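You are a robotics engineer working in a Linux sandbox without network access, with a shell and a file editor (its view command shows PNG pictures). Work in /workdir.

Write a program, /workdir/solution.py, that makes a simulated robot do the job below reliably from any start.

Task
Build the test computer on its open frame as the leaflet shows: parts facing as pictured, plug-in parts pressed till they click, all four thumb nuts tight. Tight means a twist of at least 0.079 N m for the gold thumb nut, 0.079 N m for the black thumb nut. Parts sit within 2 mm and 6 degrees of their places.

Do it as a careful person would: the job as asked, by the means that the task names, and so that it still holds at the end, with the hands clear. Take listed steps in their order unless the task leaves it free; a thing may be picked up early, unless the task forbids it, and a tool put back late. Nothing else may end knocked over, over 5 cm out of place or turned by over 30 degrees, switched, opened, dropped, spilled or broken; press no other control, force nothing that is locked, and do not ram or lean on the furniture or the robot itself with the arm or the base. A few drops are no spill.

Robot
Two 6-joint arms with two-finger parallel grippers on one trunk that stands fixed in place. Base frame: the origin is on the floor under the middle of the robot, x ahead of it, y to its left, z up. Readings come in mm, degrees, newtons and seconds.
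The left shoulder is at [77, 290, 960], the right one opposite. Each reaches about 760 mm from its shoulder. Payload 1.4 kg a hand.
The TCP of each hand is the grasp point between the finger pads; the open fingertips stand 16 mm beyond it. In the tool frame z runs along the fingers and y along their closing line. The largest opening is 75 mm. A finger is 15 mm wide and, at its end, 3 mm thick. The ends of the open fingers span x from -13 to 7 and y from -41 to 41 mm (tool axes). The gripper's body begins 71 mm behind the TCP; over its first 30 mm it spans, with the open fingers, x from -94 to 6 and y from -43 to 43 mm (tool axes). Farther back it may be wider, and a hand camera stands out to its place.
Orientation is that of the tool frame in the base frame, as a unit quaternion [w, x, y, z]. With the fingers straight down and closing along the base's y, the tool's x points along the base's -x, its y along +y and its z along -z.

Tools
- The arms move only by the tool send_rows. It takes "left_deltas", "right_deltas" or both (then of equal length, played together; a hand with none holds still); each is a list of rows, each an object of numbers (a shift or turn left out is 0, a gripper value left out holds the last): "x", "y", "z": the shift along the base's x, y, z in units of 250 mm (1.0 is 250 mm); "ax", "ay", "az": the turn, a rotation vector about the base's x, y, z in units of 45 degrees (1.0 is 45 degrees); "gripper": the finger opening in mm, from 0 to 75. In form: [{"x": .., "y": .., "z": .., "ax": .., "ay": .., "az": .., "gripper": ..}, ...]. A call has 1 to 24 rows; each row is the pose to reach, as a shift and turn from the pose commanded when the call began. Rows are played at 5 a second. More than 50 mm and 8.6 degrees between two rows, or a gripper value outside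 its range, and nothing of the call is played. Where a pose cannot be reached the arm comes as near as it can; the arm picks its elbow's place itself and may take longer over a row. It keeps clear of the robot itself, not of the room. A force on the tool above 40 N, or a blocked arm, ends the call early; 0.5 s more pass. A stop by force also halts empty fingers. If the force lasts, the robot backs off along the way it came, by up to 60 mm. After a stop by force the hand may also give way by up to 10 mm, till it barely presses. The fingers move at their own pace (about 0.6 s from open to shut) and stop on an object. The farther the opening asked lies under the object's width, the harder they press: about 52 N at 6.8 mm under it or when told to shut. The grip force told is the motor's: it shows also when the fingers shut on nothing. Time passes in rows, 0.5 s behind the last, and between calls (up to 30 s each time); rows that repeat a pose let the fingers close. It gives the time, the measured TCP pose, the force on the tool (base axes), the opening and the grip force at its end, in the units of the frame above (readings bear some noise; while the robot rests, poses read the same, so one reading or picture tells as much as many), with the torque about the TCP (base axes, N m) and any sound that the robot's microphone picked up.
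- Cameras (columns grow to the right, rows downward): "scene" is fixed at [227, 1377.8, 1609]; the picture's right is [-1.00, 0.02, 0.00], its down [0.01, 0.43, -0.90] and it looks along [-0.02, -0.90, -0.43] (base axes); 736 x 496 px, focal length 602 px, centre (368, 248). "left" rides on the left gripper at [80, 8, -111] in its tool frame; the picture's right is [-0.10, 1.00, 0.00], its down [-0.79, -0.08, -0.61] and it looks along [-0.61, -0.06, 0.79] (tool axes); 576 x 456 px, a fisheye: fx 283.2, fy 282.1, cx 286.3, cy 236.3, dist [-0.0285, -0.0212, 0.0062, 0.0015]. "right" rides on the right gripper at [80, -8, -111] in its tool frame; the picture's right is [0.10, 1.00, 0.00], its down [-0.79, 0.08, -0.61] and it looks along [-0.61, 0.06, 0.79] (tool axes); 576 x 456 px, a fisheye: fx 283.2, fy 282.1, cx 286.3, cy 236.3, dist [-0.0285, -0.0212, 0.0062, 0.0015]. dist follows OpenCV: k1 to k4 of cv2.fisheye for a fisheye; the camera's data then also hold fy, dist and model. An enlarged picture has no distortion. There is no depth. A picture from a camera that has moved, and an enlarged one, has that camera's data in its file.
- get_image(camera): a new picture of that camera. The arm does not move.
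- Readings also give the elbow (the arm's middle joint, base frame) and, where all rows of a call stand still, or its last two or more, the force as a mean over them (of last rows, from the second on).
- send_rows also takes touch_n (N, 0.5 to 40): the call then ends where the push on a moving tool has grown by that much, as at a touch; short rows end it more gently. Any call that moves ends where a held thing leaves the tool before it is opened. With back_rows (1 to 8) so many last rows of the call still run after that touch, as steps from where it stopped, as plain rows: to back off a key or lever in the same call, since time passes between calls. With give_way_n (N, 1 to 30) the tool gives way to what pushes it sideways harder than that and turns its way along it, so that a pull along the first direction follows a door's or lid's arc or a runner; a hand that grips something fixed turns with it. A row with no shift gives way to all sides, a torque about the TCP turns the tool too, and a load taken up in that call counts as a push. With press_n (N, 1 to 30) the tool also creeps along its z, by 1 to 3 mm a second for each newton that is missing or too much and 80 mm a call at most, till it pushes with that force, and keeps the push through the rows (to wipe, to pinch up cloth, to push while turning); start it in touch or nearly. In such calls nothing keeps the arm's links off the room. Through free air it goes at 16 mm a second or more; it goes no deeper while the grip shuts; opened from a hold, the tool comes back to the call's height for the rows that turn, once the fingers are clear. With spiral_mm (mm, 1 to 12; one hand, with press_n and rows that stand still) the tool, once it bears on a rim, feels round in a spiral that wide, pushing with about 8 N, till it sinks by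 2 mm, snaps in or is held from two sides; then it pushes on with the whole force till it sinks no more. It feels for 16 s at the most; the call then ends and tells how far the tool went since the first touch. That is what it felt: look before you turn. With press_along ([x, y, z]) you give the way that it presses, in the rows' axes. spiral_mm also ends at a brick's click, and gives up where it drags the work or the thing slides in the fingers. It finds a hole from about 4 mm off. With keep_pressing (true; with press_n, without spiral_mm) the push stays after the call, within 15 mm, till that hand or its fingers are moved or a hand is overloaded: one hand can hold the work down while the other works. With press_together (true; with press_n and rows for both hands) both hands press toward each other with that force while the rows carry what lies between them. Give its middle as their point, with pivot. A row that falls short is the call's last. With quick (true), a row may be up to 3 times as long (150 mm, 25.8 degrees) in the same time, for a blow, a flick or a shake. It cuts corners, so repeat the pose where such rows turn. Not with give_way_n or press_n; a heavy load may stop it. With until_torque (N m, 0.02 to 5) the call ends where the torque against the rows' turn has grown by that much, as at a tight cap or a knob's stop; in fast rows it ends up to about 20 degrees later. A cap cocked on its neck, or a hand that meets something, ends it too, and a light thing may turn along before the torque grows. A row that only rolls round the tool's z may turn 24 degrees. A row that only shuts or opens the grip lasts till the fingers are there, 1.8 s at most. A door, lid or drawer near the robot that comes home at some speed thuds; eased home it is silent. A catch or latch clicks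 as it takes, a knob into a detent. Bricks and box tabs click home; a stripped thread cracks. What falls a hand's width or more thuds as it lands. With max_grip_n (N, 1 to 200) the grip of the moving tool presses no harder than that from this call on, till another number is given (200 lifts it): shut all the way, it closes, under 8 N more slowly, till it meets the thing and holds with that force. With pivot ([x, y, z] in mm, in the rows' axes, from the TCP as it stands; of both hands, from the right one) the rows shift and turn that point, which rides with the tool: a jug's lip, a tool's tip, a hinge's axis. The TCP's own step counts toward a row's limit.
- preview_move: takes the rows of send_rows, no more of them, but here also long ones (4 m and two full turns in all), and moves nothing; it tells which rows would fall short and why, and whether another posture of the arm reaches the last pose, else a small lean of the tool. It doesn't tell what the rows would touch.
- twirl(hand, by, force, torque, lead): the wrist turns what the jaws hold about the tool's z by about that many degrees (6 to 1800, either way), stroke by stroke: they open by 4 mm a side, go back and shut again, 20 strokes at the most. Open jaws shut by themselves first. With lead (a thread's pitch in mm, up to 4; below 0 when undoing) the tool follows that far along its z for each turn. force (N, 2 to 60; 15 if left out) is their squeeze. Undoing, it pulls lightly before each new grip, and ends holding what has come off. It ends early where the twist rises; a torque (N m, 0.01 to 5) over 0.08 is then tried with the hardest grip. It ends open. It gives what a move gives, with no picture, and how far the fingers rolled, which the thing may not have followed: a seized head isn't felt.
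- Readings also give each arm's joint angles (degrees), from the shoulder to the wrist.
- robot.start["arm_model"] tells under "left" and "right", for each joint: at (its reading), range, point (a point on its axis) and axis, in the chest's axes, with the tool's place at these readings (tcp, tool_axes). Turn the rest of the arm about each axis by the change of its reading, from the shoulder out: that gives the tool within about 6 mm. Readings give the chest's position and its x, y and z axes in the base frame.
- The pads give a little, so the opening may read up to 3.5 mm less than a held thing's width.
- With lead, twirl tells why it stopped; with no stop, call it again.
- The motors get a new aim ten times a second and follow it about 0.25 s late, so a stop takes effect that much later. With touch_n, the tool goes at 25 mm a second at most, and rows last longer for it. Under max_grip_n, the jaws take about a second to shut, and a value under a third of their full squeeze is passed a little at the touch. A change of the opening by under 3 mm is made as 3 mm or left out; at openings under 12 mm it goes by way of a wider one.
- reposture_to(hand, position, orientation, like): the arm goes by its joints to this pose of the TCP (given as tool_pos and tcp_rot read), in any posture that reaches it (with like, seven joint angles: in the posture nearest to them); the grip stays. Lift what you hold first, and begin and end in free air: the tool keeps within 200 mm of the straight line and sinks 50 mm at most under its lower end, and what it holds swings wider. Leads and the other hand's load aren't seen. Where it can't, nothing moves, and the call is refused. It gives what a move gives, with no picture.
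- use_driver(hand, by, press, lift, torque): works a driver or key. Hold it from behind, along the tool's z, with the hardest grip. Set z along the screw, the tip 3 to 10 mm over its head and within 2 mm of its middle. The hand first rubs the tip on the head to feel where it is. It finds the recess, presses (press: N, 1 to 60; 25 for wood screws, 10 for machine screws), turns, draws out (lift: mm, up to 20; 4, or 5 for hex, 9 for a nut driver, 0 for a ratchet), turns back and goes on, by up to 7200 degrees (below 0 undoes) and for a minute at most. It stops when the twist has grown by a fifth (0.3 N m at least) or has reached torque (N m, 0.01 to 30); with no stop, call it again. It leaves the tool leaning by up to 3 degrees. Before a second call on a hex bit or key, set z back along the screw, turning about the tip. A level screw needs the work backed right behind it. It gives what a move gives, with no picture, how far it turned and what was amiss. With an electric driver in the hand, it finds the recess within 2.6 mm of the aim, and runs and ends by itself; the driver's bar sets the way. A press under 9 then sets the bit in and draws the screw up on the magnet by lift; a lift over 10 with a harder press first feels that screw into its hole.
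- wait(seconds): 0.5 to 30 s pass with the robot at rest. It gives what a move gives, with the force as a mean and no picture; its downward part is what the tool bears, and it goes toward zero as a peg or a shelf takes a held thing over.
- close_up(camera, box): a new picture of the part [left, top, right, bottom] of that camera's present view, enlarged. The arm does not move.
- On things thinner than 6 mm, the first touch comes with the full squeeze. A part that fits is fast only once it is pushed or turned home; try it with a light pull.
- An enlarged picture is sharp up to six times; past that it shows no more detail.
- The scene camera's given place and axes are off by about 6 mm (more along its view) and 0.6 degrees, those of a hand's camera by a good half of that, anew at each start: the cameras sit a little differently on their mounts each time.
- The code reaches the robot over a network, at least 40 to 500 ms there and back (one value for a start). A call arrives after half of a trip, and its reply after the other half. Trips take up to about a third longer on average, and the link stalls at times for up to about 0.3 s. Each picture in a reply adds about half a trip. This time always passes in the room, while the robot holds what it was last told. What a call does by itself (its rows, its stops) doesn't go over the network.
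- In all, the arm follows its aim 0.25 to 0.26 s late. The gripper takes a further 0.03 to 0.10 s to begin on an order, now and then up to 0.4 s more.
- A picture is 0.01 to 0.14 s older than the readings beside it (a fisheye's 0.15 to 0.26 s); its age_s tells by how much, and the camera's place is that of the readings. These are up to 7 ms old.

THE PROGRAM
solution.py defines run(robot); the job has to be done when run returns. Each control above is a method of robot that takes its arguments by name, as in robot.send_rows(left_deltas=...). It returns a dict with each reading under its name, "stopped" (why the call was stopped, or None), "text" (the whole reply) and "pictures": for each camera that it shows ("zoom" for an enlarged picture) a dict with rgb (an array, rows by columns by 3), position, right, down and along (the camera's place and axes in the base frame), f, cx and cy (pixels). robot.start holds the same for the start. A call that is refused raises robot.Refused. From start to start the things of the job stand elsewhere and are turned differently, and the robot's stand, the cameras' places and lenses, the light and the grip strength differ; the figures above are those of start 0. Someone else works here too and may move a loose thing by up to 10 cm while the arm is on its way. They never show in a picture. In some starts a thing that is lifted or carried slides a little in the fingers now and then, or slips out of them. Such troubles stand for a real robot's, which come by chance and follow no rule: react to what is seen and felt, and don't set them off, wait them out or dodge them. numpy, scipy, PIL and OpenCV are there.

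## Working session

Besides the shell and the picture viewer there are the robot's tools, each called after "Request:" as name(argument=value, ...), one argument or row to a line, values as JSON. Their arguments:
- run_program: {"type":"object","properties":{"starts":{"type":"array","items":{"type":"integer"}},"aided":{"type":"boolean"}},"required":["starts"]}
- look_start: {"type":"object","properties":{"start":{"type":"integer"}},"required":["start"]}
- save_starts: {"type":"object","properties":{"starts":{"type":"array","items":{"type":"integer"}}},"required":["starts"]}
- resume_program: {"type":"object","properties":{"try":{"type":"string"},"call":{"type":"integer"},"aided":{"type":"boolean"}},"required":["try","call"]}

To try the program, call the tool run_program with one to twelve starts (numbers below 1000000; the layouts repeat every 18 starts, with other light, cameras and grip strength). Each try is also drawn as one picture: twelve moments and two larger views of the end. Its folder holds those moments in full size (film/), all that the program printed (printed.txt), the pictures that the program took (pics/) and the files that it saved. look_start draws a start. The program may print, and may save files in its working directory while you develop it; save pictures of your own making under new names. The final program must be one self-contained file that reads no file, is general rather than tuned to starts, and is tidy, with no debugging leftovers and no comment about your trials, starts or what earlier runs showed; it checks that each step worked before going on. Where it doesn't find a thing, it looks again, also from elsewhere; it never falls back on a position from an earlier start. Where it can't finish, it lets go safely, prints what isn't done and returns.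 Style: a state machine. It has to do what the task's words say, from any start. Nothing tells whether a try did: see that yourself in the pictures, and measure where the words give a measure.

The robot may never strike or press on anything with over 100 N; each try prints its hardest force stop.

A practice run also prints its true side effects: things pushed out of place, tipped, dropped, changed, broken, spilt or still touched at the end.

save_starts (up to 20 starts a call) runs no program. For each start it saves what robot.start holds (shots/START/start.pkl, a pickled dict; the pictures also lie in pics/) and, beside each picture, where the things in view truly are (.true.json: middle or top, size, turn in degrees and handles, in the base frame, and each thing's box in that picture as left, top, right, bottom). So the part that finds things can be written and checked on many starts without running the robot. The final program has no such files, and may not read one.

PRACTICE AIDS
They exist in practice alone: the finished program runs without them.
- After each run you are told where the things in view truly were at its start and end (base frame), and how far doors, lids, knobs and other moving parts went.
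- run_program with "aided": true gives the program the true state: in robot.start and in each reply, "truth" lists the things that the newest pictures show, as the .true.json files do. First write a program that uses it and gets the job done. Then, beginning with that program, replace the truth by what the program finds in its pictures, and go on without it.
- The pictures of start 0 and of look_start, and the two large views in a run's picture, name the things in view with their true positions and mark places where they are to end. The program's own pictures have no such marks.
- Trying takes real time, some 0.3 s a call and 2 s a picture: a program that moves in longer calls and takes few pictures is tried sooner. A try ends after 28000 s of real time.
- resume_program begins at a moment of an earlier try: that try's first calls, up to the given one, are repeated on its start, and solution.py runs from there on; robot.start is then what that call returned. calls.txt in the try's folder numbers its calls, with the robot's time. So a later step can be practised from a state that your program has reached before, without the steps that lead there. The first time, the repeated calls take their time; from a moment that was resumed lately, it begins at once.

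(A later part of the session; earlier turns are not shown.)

```bash
cd /workdir && cat src/a_geom.py src/b_kin.py src/d_parts.py src/e_world.py
```

```text
import contextlib
import copy
import functools
import itertools
import math

import cv2
import numpy as np
from scipy.sparse import coo_matrix
from scipy.sparse.csgraph import dijkstra
from scipy.spatial import ConvexHull
from scipy.spatial.transform import Rotation

# ------------------------------------------------------------------ geometry
# Poses are 4x4 matrices, lengths are millimetres and angles are degrees.

UP = np.array([0.0, 0.0, 1.0])


def turn(vector):
    """Rotation matrix of a rotation vector."""
    return cv2.Rodrigues(np.radians(np.asarray(vector, float)))[0]


def turn_of(matrix):
    """Rotation vector of a rotation matrix or pose."""
    return Rotation.from_matrix(matrix[:3, :3]).as_rotvec(degrees=True)


def rx(angle):
    return turn((angle, 0, 0))


def ry(angle):
    return turn((0, angle, 0))


def rz(angle):
    return turn((0, 0, angle))


def pose(place=(0, 0, 0), axes=None):
    result = np.eye(4)
    result[:3, 3] = place
    if axes is not None:
        result[:3, :3] = axes
    return result


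def inverse(frame):
    return pose(-frame[:3, :3].T @ frame[:3, 3], frame[:3, :3].T)


def apply(frame, points):
    return np.asarray(points, float) @ frame[:3, :3].T + frame[:3, 3]


def shifted(frame, shift):
    """The pose moved along the outer axes."""
    return pose(frame[:3, 3] + shift, frame[:3, :3])


def raised(frame, height):
    return shifted(frame, UP * height)


def turned_about(frame, point, axes):
    """The pose turned about a point, both given in the outer axes."""
    return pose(point + axes @ (frame[:3, 3] - point), axes @ frame[:3, :3])


def placed(frames, points):
    """The same points under many poses."""
    return points @ np.swapaxes(frames[..., :3, :3], -1, -2) + frames[..., None, :3, 3]


def twisted(frame, middle, twists):
    """The pose after one or many twists: a shift and a turn about a middle, in the outer axes."""
    axes = Rotation.from_rotvec(twists[..., 3:], degrees=True).as_matrix()
    result = np.tile(np.eye(4), twists.shape[:-1] + (1, 1))
    result[..., :3, :3] = axes @ frame[:3, :3]
    result[..., :3, 3] = middle + twists[..., :3] + axes @ (frame[:3, 3] - middle)
    return result


def lever(frame, point):
    """Turns a twist in a frame's own axes about its origin into one in the outer axes about a point."""
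    axes = frame[:3, :3]
    result = np.kron(np.eye(2), axes)
    result[:3, 3:] = np.radians(np.cross(axes.T, point - frame[:3, 3])).T
    return result


def variances(spread, axes=None):
    """Covariance of a twist from its spread along the given axes."""
    basis = np.kron(np.eye(2), np.eye(3) if axes is None else axes)
    return basis @ np.diag(np.square(spread, dtype=float)) @ basis.T


def spaced(points, order, distance, count):
    """Indices of the first points in an order that keep a distance from each other."""
    chosen = []
    for index in order:
        if not chosen or np.linalg.norm(points[chosen] - points[index], axis=1).min() > distance:
            chosen.append(index)
            if len(chosen) == count:
                break
    return chosen


def blend(first, second, share):
    swing = turn_of(second[:3, :3] @ first[:3, :3].T)
    return pose(first[:3, 3] + share * (second[:3, 3] - first[:3, 3]), turn(share * swing) @ first[:3, :3])


def gap(first, second):
    """Distance and angle between two poses."""
    return norm(first[:3, 3] - second[:3, 3]), norm(turn_of(first[:3, :3] @ second[:3, :3].T))


def heading(frame):
    return math.degrees(math.atan2(frame[1, 0], frame[0, 0]))


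def lean(frame):
    """Angle between a pose's z axis and the vertical."""
    return math.degrees(math.acos(np.clip(frame[2, 2], -1, 1)))


def wrap(angle, period=360.0):
    return (angle + period / 2) % period - period / 2


def norm(vector):
    return float(np.linalg.norm(vector))


def unit(vectors):
    vectors = np.asarray(vectors, float)
    return vectors / (np.linalg.norm(vectors, axis=-1, keepdims=True) + 1e-12)


def hand_axes(yaw=0.0, pitch=0.0, roll=0.0):
    """Tool axes: fingers down, rolled sideways, pitched forward, then turned about the vertical."""
    return rz(yaw) @ ry(-pitch) @ rx(roll) @ np.diag([-1.0, 1.0, -1.0])


# ---------------------------------------------------------------- kinematics

JOINT_LOW = np.array([-100.0, -88.0, 2.0, -88.0, 12.0, -118.0])
JOINT_HIGH = np.array([100.0, 118.0, 165.0, 88.0, 168.0, 118.0])
UPPER_ARM = 264.0
FOREARM = np.array([245.0, 0.0, 60.0])
WRIST_LINK = 74.0
WRIST_TO_TCP = np.array([44.0, 0.0, 166.3])
FLANGE = np.array([[0.0, 0.0, 1.0], [0.0, 1.0, 0.0], [-1.0, 0.0, 0.0]])


class Chain:
    """Forward and inverse kinematics of one arm."""

    def __init__(self, side):
        self.mirror = 1.0 if side == "left" else -1.0
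        self.base = np.array([60.0, 300.0 * self.mirror, 960.0])

    def links(self, q):
        """Points and axes of the six joints, and the tool's pose."""
        m = self.mirror
        swing = rz(-m * q[0])
        shoulder = self.base + swing[:, 0] * 20.0
        elbow = shoulder + swing @ ry(q[1])[:, 2] * UPPER_ARM
        knuckle = elbow + swing @ ry(q[1] + q[2] - 90) @ FOREARM
        link = swing @ ry(q[1] + q[2] + q[3] - 90)
        wrist = knuckle + link[:, 0] * WRIST_LINK
        axes = link @ rz(m * (q[4] - 90)) @ rx(-m * q[5]) @ FLANGE
        points = np.array([self.base, shoulder, elbow, knuckle, wrist, wrist])
        side = swing[:, 1]
        hinges = np.array([-m * UP, side, side, side, m * link[:, 2], -m * axes[:, 2]])
        return points, hinges, pose(wrist + axes @ WRIST_TO_TCP, axes)

    def tool(self, q):
        return self.links(q)[2]

    def jacobian(self, q):
        """Shift (mm) and turn (degrees) of the tool for one degree at each joint."""
        points, hinges, tool = self.links(q)
        return np.vstack([np.radians(np.cross(hinges, tool[:3, 3] - points)).T, hinges.T])

    def joints(self, tools):
        """Joint angles for one or many tool poses, with the elbow up. Too far a pose gives an overstretched elbow."""
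        m = self.mirror
        axes = tools[..., :3, :3]
        wrist = tools[..., :3, 3] - axes @ WRIST_TO_TCP - self.base
        azimuth = np.arctan2(wrist[..., 1], wrist[..., 0])
        cos, sin = np.cos(azimuth)[..., None], np.sin(azimuth)[..., None]
        rows = axes @ FLANGE.T
        forward, side = cos * rows[..., 0, :] + sin * rows[..., 1, :], cos * rows[..., 1, :] - sin * rows[..., 0, :]
        pitch = np.arctan2(-rows[..., 2, 0], forward[..., 0])
        bend = np.arcsin(np.clip(side[..., 0], -1, 1))
        roll = np.arctan2(-side[..., 2], side[..., 1])
        ahead = np.hypot(wrist[..., 0], wrist[..., 1]) - 20.0 - WRIST_LINK * np.cos(pitch)
        above = wrist[..., 2] + WRIST_LINK * np.sin(pitch)
        reach, fore = np.hypot(ahead, above), math.hypot(FOREARM[0], FOREARM[2])
        inner = np.arccos(np.clip((UPPER_ARM ** 2 + reach ** 2 - fore ** 2) / (2 * UPPER_ARM * reach), -1, 1))
        crook = np.arccos(np.clip((reach ** 2 - UPPER_ARM ** 2 - fore ** 2) / (2 * UPPER_ARM * fore), -1, 1))
        second = np.arctan2(ahead, above) - inner
        third = crook + math.atan2(FOREARM[2], FOREARM[0]) - np.maximum(reach / (UPPER_ARM + fore) - 1, 0)
        fourth = wrap(pitch + np.pi / 2 - second - third, 2 * np.pi)
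        return np.degrees(np.stack([-m * azimuth, second, third, fourth, np.pi / 2 + m * bend, -m * roll], -1))


def leeway(q):
    """Degrees left before a joint ends or the elbow is stretched; negative where out of reach."""
    return np.minimum(np.minimum(q - JOINT_LOW, JOINT_HIGH - q).min(-1), (q[..., 2] - 19.0) / 2)


# --------------------------------------------------------------------- kinds

class Pinch:
    """Two opposite faces for the fingers: their middle, the direction across them and their measures."""

    def __init__(self, middle, across, width, length, height, bites=(7.0, 13.0, 22.0), up=UP):
        self.middle, self.across, self.width = np.array(middle, float), np.array(across, float), width
        self.face = np.array([np.cross(up, across), up], float)
        self.size, self.bites = np.array([length, height], float), bites


class Kind:
    """A sort of thing: its shape, telling colour, weight in newtons, how often it repeats round z and where to press it."""

    def __init__(self, shape, mark, weight, pinches=(), repeats=1, centre=None, rests=None, crown=(0, 0)):
        self.shape, self.mark, self.weight = shape, np.array(mark, float), weight
        self.pinches, self.repeats = pinches, repeats
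        self.centre = shape.middle if centre is None else np.array(centre, float)
        self.rests = rests or self.find_rests()
        above = np.array([(*crown, 150.0)]) + [(x, y, 0) for x in (-3, 0, 3) for y in (-3, 0, 3)]
        self.crown = np.array([*crown, 150 - min(150, *(shape.cast(point, -UP[None])[0][0] for point in above))])
        marked = [solid for solid in shape.solids if np.abs(solid.colour - self.mark).max() < 25]
        areas = np.array([ConvexHull(solid.corners).area for solid in marked])
        self.mark_at = marked[areas.argmax()].corners.mean(0) if areas.max() > 0.4 * areas.sum() else shape.middle
        self.patch = min(areas.sum() / 4, 1.5 * shape.radius ** 2)

    def skin(self):
        """Points on its outside, for checking that it is carried clear."""
        hull = ConvexHull(self.shape.corners)
        sides = self.shape.corners[np.vstack([hull.simplices[:, :2], hull.simplices[:, 1:], hull.simplices[:, ::2]])]
        points = np.vstack([self.shape.corners[hull.vertices], points_along(sides, 6.0)[0]])
        return points[spaced(points, range(len(points)), 9.0, 400)]

    def stands(self):
        """The poses in which it may be left. A small thing may also be left leaning, to fall onto its foot."""
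        turns = [pose(axes=rz(360 * k / self.repeats)) for k in range(self.repeats * (self.repeats <= 4))]
        stands = [rest @ each for rest in self.rests for each in ([pose()] if rest[2, 2] > 0.99 else turns) if rest[2, 2] > -0.9]
        leaning = [pose(axes=turn(21.0 * rz(angle)[:, 0])) for angle in range(0, 360, 90) if self.shape.radius < 20]
        return stands, [raised(frame, -apply(frame, self.shape.corners)[:, 2].min()) for frame in leaning]

    def find_rests(self):
        """The poses in which it lies firmly on a level top, upright ones first."""
        hull = ConvexHull(self.shape.corners)
        rests, seen = [], []
        for plane in sorted(hull.equations, key=lambda plane: plane[2]):
            down = plane[:3]
            key = np.r_[down[2], math.hypot(*down[:2]) * np.exp(1j * self.repeats * math.atan2(down[1], down[0]))]
            if any(np.abs(key - other).max() < 0.1 for other in seen):
                continue
            hinge = np.cross(down, -UP) if abs(down[2]) < 0.9999 else np.array([1.0, 0.0, 0.0])
            rest = pose(axes=turn(unit(hinge) * math.degrees(math.acos(np.clip(-down[2], -1, 1)))))
            centre, corners = apply(rest, self.centre), apply(rest, self.shape.corners)
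            floor = corners[:, 2].min()
            foot = cv2.convexHull(corners[corners[:, 2] < floor + 0.1, :2].astype(np.float32))
            if cv2.pointPolygonTest(foot, tuple(centre[:2]), True) > 0.09 * (centre[2] - floor):
                seen.append(key)
                rests.append(shifted(rest, (-centre[0], -centre[1], -floor)))
        return rests


ALONG_X, ALONG_Y = (1, 0, 0), (0, 1, 0)


def square_pinches(width, zs):
    return [Pinch((0, 0, sum(zs) / 2), across, width, width, zs[1] - zs[0]) for across in (ALONG_X, ALONG_Y)]


def nut_kind(colour):
    pinches = [Pinch((0, 0, 6.8), rz(angle)[:, 0], 13.5, 13.5, 13.5, (7.0, 10.0)) for angle in range(0, 180, 15)]
    return Kind(nut_model(colour), colour, 0.1, pinches, 16)


def catalogue():
    spacers = [Pinch((x, y, PLATE_TOP + 5), rz(angle)[:, 0], 8.5, 9, 10, (7.5,)) for x, y in STUDS for angle in (0, 60, 120)]
    cooler = [Pinch((0, 0, 70.6), ALONG_X, 35.8, 79.8, 70.3), *square_pinches(37, (0, 13)),
              *(Pinch((x, side * 41.8, 39), ALONG_Y, 3, 26, 14, (10.0, 12.0)) for x in (-28, -30, -32) for side in (1, -1))]
    ears = [Pinch((0, side * 45, 3.5), ALONG_X, 18, 12, 7, (6.0, 8.0)) for side in (1, -1)]
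    return {
        "frame": Kind(frame_model(), (60, 61, 61), 24.0, spacers),
        "mainboard": Kind(board_model(), GREEN, 3.4, [Pinch((-53.5, 0, 3.5), ALONG_X, 27.3, 50, 7, (6.0,))], centre=(15, 0, 5)),
        "gold nut": nut_kind(GOLD),
        "black nut": nut_kind(BLACK),
        "processor": Kind(processor_model(), SILVER, 0.3, [Pinch((0, 0, 2.3), ALONG_X, 40, 26, 4.7, (4.2,))]),
        "contact frame": Kind(contact_frame_model(), RED, 0.3, [Pinch((0, 0, 3.5), ALONG_X, 54, 50, 7, (6.0, 8.0)), *ears], 2),
        "heat sink": Kind(heat_sink_model(), (34, 57, 96), 0.1, square_pinches(20, (0, 17.9)), 4, (0, 0, 7)),
        "power module": Kind(power_model(), (175, 148, 50), 0.3, [Pinch((-8, 0.2, 24), ALONG_Y, 8.1, 30, 25),
                                                                  Pinch((0, 0, 5.5), ALONG_X, 50, 8, 11, (6.5,))]),
        "memory": Kind(memory_model(), (94, 72, 140), 0.3, [Pinch((0, 0, 20), ALONG_X, 7, 129, 24),
                                                            Pinch((0, 0, 16.4), UP, 32.8, 50, 6.8, (5.8,), ALONG_X)]),
        "cooler": Kind(cooler_model(), COPPER, 2.5, cooler, centre=(-3, 0, 52)),
        "fan": Kind(fan_model(), (46, 48, 48), 0.8, [Pinch((0, 0, 0), ALONG_X, 25, 80, 80)],
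                    rests=[pose((0, 0, 40)), *(pose((0, 0, 12.5), ry(angle)) for angle in (90, -90))]),
        "button": Kind(button_model(), BLACK, 0.1, square_pinches(16, (0.8, 17.1)), 4),
        "drive": Kind(drive_model(), (70, 126, 130), 0.6, [Pinch((0, 0, 50), ALONG_Y, 7, 70, 100),
                                                           Pinch((0, 0, 40), ALONG_X, 70, 7, 50, (6.0,))]),
        "card": Kind(card_model(), (128, 60, 62), 1.5, [Pinch((-11, 7.5, 41), ALONG_Y, 16.7, 109, 50),
                                                        Pinch((-11, 8.3, 41.1), UP, 49.8, 50, 15, (11.0,), ALONG_Y),
                                                        Pinch((0, 0, 34), UP, 68, 50, 3.4, (6.2,), ALONG_Y)], crown=(0, 9.5)),
    }


# ------------------------------------------------------- what is known, and how well

class Belief:
    """A Kalman filter over the arms' calibration and the poses of all things."""

    def __init__(self):
        self.covariance = np.zeros((0, 0))
        self.members = []

    def enrol(self, member, covariance):
        size = len(self.covariance)
        member.slot = slice(size, size + len(covariance))
        self.covariance = np.pad(self.covariance, (0, len(covariance)))
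        self.members.append(member)
        self.reset(member, covariance)

    def reset(self, member, covariance):
        self.covariance[member.slot] = self.covariance[:, member.slot] = 0.0
        self.covariance[member.slot, member.slot] = covariance

    def loosen(self, member, covariance):
        self.covariance[member.slot, member.slot] += covariance

    def derive(self, member, rows, covariance):
        """Makes a member's error follow from the others', to within a covariance."""
        shared = rows @ self.covariance
        self.covariance[member.slot], self.covariance[:, member.slot] = shared, shared.T
        self.covariance[member.slot, member.slot] = shared @ rows.T + covariance

    def rows(self, member, block):
        result = np.zeros((len(block), len(self.covariance)))
        result[:, member.slot] = block
        return result

    def doubt(self, rows):
        return rows @ self.covariance @ rows.T

    def learn(self, rows, prior, value, posterior):
        """Takes in what has been learnt of a quantity: its prior covariance, its value and its new covariance."""
        gain = np.linalg.solve(prior, rows @ self.covariance).T
        change = gain @ value
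        for member in self.members:
            member.correct(change[member.slot])
        self.covariance -= gain @ (prior - posterior) @ gain.T
        self.covariance = (self.covariance + self.covariance.T) / 2

    def tie(self, rows, covariance):
        """Takes in that a quantity is as expected, to within a covariance."""
        prior = self.doubt(rows) + covariance
        self.learn(rows, prior, np.zeros(len(rows)), np.zeros_like(prior))


class Posture:
    """Joint readings and the direction in which each joint moved last."""

    def __init__(self, q, trend):
        self.q, self.trend = np.array(q, float), np.array(trend, float)


class Calibration:
    """Where a hand and its camera truly are for given joint readings."""

    STAND, JOINTS, DRIFT, MOUNT = slice(0, 6), slice(6, 36), slice(30, 36), slice(36, 42)
    WANDER = np.array([0.07, 0.1, 0.12, 0.25, 0.2, 0.2])
    SPREAD = np.concatenate([(1.0, 1.0, 2.0, 0.15, 0.15, 0.15), (0.5, 0.8, 1.5, 3.0, 1.8, 2.0),
                             (0.2, 0.4, 0.3, 0.6, 1.2, 0.3), (0.01, 0.6, 1.0, 3.0, 5.0, 12.0),
                             (0.08, 0.05, 0.03, 0.05, 0.06, 0.05), WANDER, (3.0, 3.0, 3.5, 0.35, 0.35, 0.5)])
    USUAL = np.array([0.0, 30.0, 80.0, 50.0, 90.0, 0.0])

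    def __init__(self, chain, mount, belief):
        self.chain, self.mount, self.belief = chain, mount, belief
        self.values = np.zeros(len(self.SPREAD))
        belief.enrol(self, np.diag(self.SPREAD ** 2))

    def correct(self, change):
        self.values = self.values + change

    def terms(self, posture):
        """Each joint's error is made of an offset, a scale error, sag, backlash and a slow drift."""
        points, hinges, tool = self.chain.links(posture.q)
        weight = (np.cross(UP, apply(tool, (-35.0, 0.0, -95.0)) - points) * hinges).sum(1) / 300
        return np.hstack([np.eye(6), np.diag((posture.q - self.USUAL) / 50), np.diag(weight),
                          np.diag(posture.trend), np.eye(6)])

    def stand(self):
        return twisted(np.eye(4), self.chain.base, self.values[self.STAND])

    def errors(self, posture):
        return self.terms(posture) @ self.values[self.JOINTS]

    def tool(self, posture):
        return self.stand() @ self.chain.tool(posture.q + self.errors(posture))

    def eye(self, posture):
        return self.tool(posture) @ twisted(self.mount, self.mount[:3, 3], self.values[self.MOUNT])

    def tool_rows(self, posture, point):
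        """How the hand's twist about a point depends on the filter's state."""
        points, hinges, _ = self.chain.links(posture.q + self.errors(posture))
        points, hinges = apply(self.stand(), points), hinges @ self.stand()[:3, :3].T
        block = np.zeros((6, len(self.values)))
        block[:, self.STAND] = lever(pose(points[0]), point)
        block[:, self.JOINTS] = np.vstack([np.radians(np.cross(hinges, point - points)).T, hinges.T]) @ self.terms(posture)
        return self.belief.rows(self, block)

    def eye_rows(self, posture, point):
        rows = self.tool_rows(posture, point)
        rows[:, self.slot][:, self.MOUNT] = lever(pose(self.eye(posture)[:3, 3], self.tool(posture)[:3, :3]), point)
        return rows

    def wander(self, distance):
        """Lets the drift forget itself over a distance (degrees) that the joints have moved."""
        keep = math.exp(-distance / 60.0)
        index = np.arange(self.slot.start, self.slot.stop)[self.DRIFT]
        covariance = self.belief.covariance
        covariance[index] *= keep
        covariance[:, index] *= keep
        covariance[index, index] += (1 - keep ** 2) * self.WANDER ** 2
        self.values[self.DRIFT] *= keep

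    def exact(self, tool, trend=np.zeros(6)):
        """Joint readings at which the hand truly has a pose."""
        true = q = self.chain.joints(inverse(self.stand()) @ tool)
        for _ in range(3):
            q = true - self.errors(Posture(q, trend))
        return q

    def roughly(self, tools):
        """Joint readings, to about a degree, for many true poses."""
        true = self.chain.joints(inverse(self.stand()) @ tools)
        offsets, scales = self.values[self.JOINTS].reshape(5, 6)[:2]
        q = true - offsets - scales * (true - self.USUAL) / 50
        q[..., 2] = np.minimum(q[..., 2], 19.0 + 4.0 * (true[..., 2] - 14.5))
        return q

    def leeway(self, tools):
        return leeway(self.roughly(tools))


class Thing:
    """A thing on the bench or in a hand. Its pose is kept in the world, or in the tool frame while it is held."""

    def __init__(self, name, kind, belief):
        self.name, self.kind, self.shape, self.belief = name, kind, kind.shape, belief
        self.local, self.hand, self.width, self.seen, self.last = None, None, 0.0, False, None
        belief.enrol(self, np.zeros((6, 6)))

    @property
    def pose(self):
        return self.local if self.hand is None else self.hand.tool @ self.local

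    @property
    def middle(self):
        return apply(self.pose, self.shape.middle)

    def put(self, local, covariance, hand=None):
        self.local, self.hand, self.seen = local, hand, self.seen and hand is None
        self.belief.reset(self, covariance)

    def put_on(self, carrier, local, covariance):
        self.local, self.hand = carrier.pose @ local, None
        self.belief.derive(self, carrier.rows(self.middle), covariance)

    def forget(self):
        self.last, self.local, self.hand, self.seen = self.middle, None, None, False

    def correct(self, change):
        if self.local is not None:
            self.local = twisted(self.local, apply(self.local, self.shape.middle), change)

    def rows(self, point):
        """How the thing's twist about a point depends on the filter's state."""
        if self.hand is None:
            return self.belief.rows(self, lever(pose(self.middle), point))
        own = self.belief.rows(self, lever(pose(self.middle, self.hand.tool[:3, :3]), point))
        return own + self.hand.calibration.tool_rows(self.hand.posture, point)
```

```bash
cd /workdir && cat src/f_arm.py
```

```text
# ---------------------------------------------------------------------- arms

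class Trouble(Exception):
    """A step did not go as it should."""


class Arm:
    """One arm. Poses given to it are true ones: it allows for calibration, friction, load and soft joints."""

    STIFFNESS = np.array([80.0, 80.0, 80.0, 10.0, 10.0, 10.0]) * 1000 * np.pi / 180
    LAG = np.array([0.25, 0.75, 0.6, 0.55, 0.45, 0.33])
    RUN_UP = np.array([0.35, 0.8, 0.8, 0.8, 0.7, 0.7])

    def __init__(self, robot, side, belief):
        self.robot, self.side, self.chain = robot, side, Chain(side)
        self.posture, self.clicks = Posture(np.zeros(6), np.zeros(6)), 0
        self.note(robot.start)
        self.aim = self.posture.q.copy()
        self.lens = View(robot.start["pictures"][side])
        self.calibration = Calibration(self.chain, inverse(self.chain.tool(self.aim)) @ self.lens.read, belief)
        self.leads = np.array([-self.LAG, self.LAG])
        self.resting = self.chain.joints(pose((350, 430 * self.chain.mirror, 1000), hand_axes(10 * self.chain.mirror, 8)))
        self.goal, self.load, self.gain, self.oriented, self.watching = self.aim.copy(), None, np.ones(3), False, False

    @property
    def tool(self):
        return self.calibration.tool(self.posture)

    @property
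    def eye(self):
        return self.calibration.eye(self.posture)

    def note(self, reply):
        w, x, y, z = reply[self.side + "_tcp_rot"]
        self.posture.q = self.chain.joints(pose(reply[self.side + "_tool_pos"], Rotation.from_quat((x, y, z, w)).as_matrix()))
        self.opening, self.force = reply[self.side + "_gripper_width"], np.array(reply[self.side + "_ft_force"])
        self.moment = np.array(reply[self.side + "_moment"])
        self.reply, self.heard = reply, " ".join(line for line in reply["text"].splitlines() if line.startswith("heard"))
        self.clicks += "click" in self.heard or "snap" in self.heard

    def picture(self, box=None):
        if box is None:
            picture = self.robot.get_image(camera=self.side)["pictures"][self.side]
        else:
            picture = self.robot.close_up(camera=self.side, box=[float(edge) for edge in box])["pictures"]["zoom"]
        view = View(picture, gain=self.gain)
        self.posture.q = self.chain.joints(view.read @ inverse(self.calibration.mount))
        self.calibration.wander(1.0)
        view.eye = self.eye
        return view

    def yielding(self, q, force, point):
        """Degrees that the joints give way to a force at a point in the tool frame."""
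        points, hinges, tool = self.chain.links(q)
        return (np.cross(apply(tool, point) - points, force) * hinges).sum(1) / self.STIFFNESS

    def command(self, q, way):
        """The joint command under which the arm stops at q when it comes from a given side."""
        aim = q + self.leads.mean(0) + way * (self.leads[1] - self.leads[0]) / 2
        if self.load is not None:
            aim = aim + self.yielding(q, UP * self.load.kind.weight, apply(self.load.local, self.load.kind.centre))
        return aim

    def play(self, aims, opening=None, **options):
        """Sends joint commands as rows."""
        aims = [np.clip(aim, np.maximum(JOINT_LOW, (-180, -180, 16, -180, -180, -180)) + 0.1, JOINT_HIGH - 0.1) for aim in aims]
        while aims:
            part, aims, start = aims[:24], aims[24:], self.chain.tool(self.aim)
            steps = [np.r_[(tool[:3, 3] - start[:3, 3]) / 250, turn_of(tool[:3, :3] @ start[:3, :3].T) / 45]
                     for tool in map(self.chain.tool, part)]
            rows = [dict(zip(("x", "y", "z", "ax", "ay", "az"), map(float, step))) for step in steps]
            if opening is not None:
                rows[0]["gripper"] = opening
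            self.note(self.robot.send_rows(**{self.side + "_deltas": rows}, **options))
            self.calibration.wander(np.abs(part[-1] - self.aim).max())
            for aim in part:
                self.posture.trend = np.clip(self.posture.trend + (aim - self.aim) / self.LAG, -1, 1)
                self.aim = aim
            if self.reply["stopped"] or "out of reach" in self.reply["text"]:
                reason = self.reply["stopped"] or "out of reach"
                self.relax()
                raise Trouble(f"the {self.side} arm was stopped: {reason}")

    def relax(self):
        """Makes the present pose the commanded one."""
        self.aim, self.goal = self.posture.q.copy(), self.posture.q.copy()
        tool = self.chain.tool(self.aim)
        x, y, z, w = Rotation.from_matrix(tool[:3, :3]).as_quat()
        self.note(self.robot.reposture_to(hand=self.side, position=tool[:3, 3].tolist(), orientation=[w, x, y, z]))

    def timed(self, aims, speed):
        """Rows along a string of commands that start and end gently. speed: millimetres a row at the most."""
        aims = np.array([self.aim, *aims])
        shares = np.linspace(0, 1, 9)[1:, None]
        fine = np.vstack([aims[:1], *(a + shares * (b - a) for a, b in zip(aims, aims[1:]))])
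        tools = [self.chain.tool(q) for q in fine]
        steps = [gap(a, b) for a, b in zip(tools, tools[1:])]
        clock = np.cumsum([0.0] + [max(far / speed, wide / min(7.5, speed / 3)) + 1e-9 for far, wide in steps])
        count = math.ceil(clock[-1]) + 2
        pace = np.minimum(np.minimum(np.arange(1, count + 1), np.arange(count, 0, -1)), 3.0)
        pace = np.full(count, 1.0) if count < 5 else pace
        while clock[-1] * pace.max() / pace.sum() > 1.0:
            pace = np.insert(pace, len(pace) // 2, pace.max())
        moments = np.cumsum(pace) / pace.sum() * clock[-1]
        rows = np.stack([np.interp(moments, clock, joint) for joint in fine.T], 1)
        return [*rows, rows[-1]]

    def commands(self, path):
        """Commands for a string of joint positions, each leading in the direction in which the joint moves."""
        aims, way, last = [], self.posture.trend, self.goal
        for q in path:
            way = np.clip(way + (q - last) / 0.1, -1, 1)
            aims.append(self.command(q, way))
            last = q
        return aims

    def follow(self, path, speed=40.0):
        self.play(self.timed(self.commands(path), speed))
        self.goal = path[-1]

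    def line(self, start, end):
        """Joint positions along the straight way between two poses."""
        count = math.ceil(max(gap(start, end)) / 8) + 1
        path = [self.calibration.exact(blend(start, end, share)) for share in np.linspace(0, 1, count + 1)[1:]]
        return [within_range(q) for q in path]

    def slide(self, tool, speed=12.0):
        self.follow(self.line(self.tool, tool), speed)

    def approach(self, tool, back):
        """Comes to a pose from a little way back, with every joint running up from a known side."""
        start = within_range(self.calibration.exact(shifted(tool, back)))
        step = self.calibration.exact(tool) - start
        way = np.where(np.abs(step) > 0.15, np.sign(step), (1, 1, 1, 1, 1, self.chain.mirror))
        q = self.calibration.exact(tool, way)
        behind = q - way * np.maximum(np.abs(step), self.RUN_UP)
        first, second, last = self.command(behind, -way), self.command(behind, way), self.command(q, way)
        count = max(4, math.ceil(norm(back) / 6))
        rows = self.timed([first], 15.0) + [second + (last - second) * share for share in np.linspace(0, 1, count + 1)]
        self.play([*rows, last])
        self.goal = q
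        if (self.tool - tool)[:3, 3] @ unit(back) < 2.5:
            self.learn_leads(q, (way > 0).astype(int))

    def learn_leads(self, q, side):
        effect = self.chain.jacobian(q) * np.repeat((1.0, 2.5), 3)[:, None]
        miss = np.clip(np.linalg.solve(effect.T @ effect + 0.8 * np.eye(6), effect.T @ effect @ (q - self.posture.q)), -1, 1)
        self.leads[side, np.arange(6)] += 0.5 * miss
        self.leads[1 - side, np.arange(6)] += 0.2 * miss
        self.leads = np.clip(self.leads, [-2.4 * self.LAG, 0 * self.LAG], [0 * self.LAG, 2.4 * self.LAG])

    def strength(self, q, point):
        """The hardest downward push at a point in the tool frame that the soft joints allow."""
        far, wide = gap(self.chain.tool(q), self.chain.tool(q + self.yielding(q, -20.0 * UP, point)))
        return 20.0 * min(112.0 / far, 18.5 / wide)

    def push(self, tool, force, point, rows=5):
        """Aims at a pose and leans toward it with a force that acts at a point in the tool frame."""
        q = self.calibration.exact(tool)
        aim = self.command(q, np.zeros(6)) + self.yielding(q, force, point)
        far, wide = gap(self.chain.tool(self.aim), self.chain.tool(aim))
        rows = max(rows, math.ceil(max(far / 30, wide / 5)))
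        self.play([self.aim + (aim - self.aim) * share for share in (*np.linspace(0, 1, rows + 1)[1:], 1.0)])
        self.goal = self.posture.q.copy()

    def lean_on(self, way, point):
        """Carries a push on to the hardest that the robot's own pressing gives, and lets it off."""
        q = self.posture.q
        creep = apply(self.chain.tool(q + self.yielding(q, way, point)) - self.chain.tool(q), point)
        self.play([self.aim] * 10, press_n=min(34.0 * unit(creep) @ way, 30.0), press_along=unit(creep).tolist())
        trace("leant", self.force, self.heard)
        self.relax()

    def haul(self, path, force, point):
        """Moves along joint positions against a force."""
        forces = np.broadcast_to(force, (len(path), 3))
        aims = [aim + self.yielding(q, load, point) for aim, q, load in zip(self.commands(path), path, forces)]
        self.play(self.timed(aims, 6.0))
        self.goal = self.posture.q.copy()

    def stir(self, tool, radius, force, point):
        """Presses down at a pose while going round it in ever smaller circles."""
        angles = np.radians(np.arange(0, 22 * 50, 50))
        ways = np.c_[np.cos(angles), np.sin(angles), 0 * angles]
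        sizes = np.linspace(1.0, 0.25, len(ways))
        path = [self.calibration.exact(shifted(tool, radius * size * way)) for size, way in zip(sizes, ways)]
        forces = [force * (0.25 * size * np.cross(UP, way) - UP) for size, way in zip(sizes, ways)]
        aims = [aim + self.yielding(q, load, point) for aim, q, load in zip(self.commands(path), path, forces)]
        q = self.calibration.exact(tool)
        self.play([*aims, *[self.command(q, np.zeros(6)) + self.yielding(q, -force * UP, point)] * 2])
        self.goal = self.posture.q.copy()

    def spin(self, tool, angle, step, force=np.zeros(3), middle=None, opening=None):
        """Turns the hand from a pose about a vertical axis, by so many degrees a row, after setting the fingers."""
        count, middle = math.ceil(abs(angle) / step), tool[:3, 3] if middle is None else middle
        shares = np.r_[0.5, np.arange(1.5, count + 1), count + 1] / (count + 1)
        path = [self.calibration.exact(turned_about(tool, middle, rz(angle * share))) for share in shares]
        aims = [aim + self.yielding(q, force, np.zeros(3)) for aim, q in zip(self.commands(path), path)]
        self.play([self.aim] * (opening is not None) + [*aims, aims[-1]], opening, quick=step > 7)
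        self.goal = path[-1]

    def grip(self, opening):
        self.note(self.robot.send_rows(**{self.side + "_deltas": [{"gripper": float(np.clip(opening, 0, 75))}] * 2}))


def within_range(q):
    return np.clip(q, np.maximum(JOINT_LOW, (-180, -180, 18, -180, -180, -180)), JOINT_HIGH)
```

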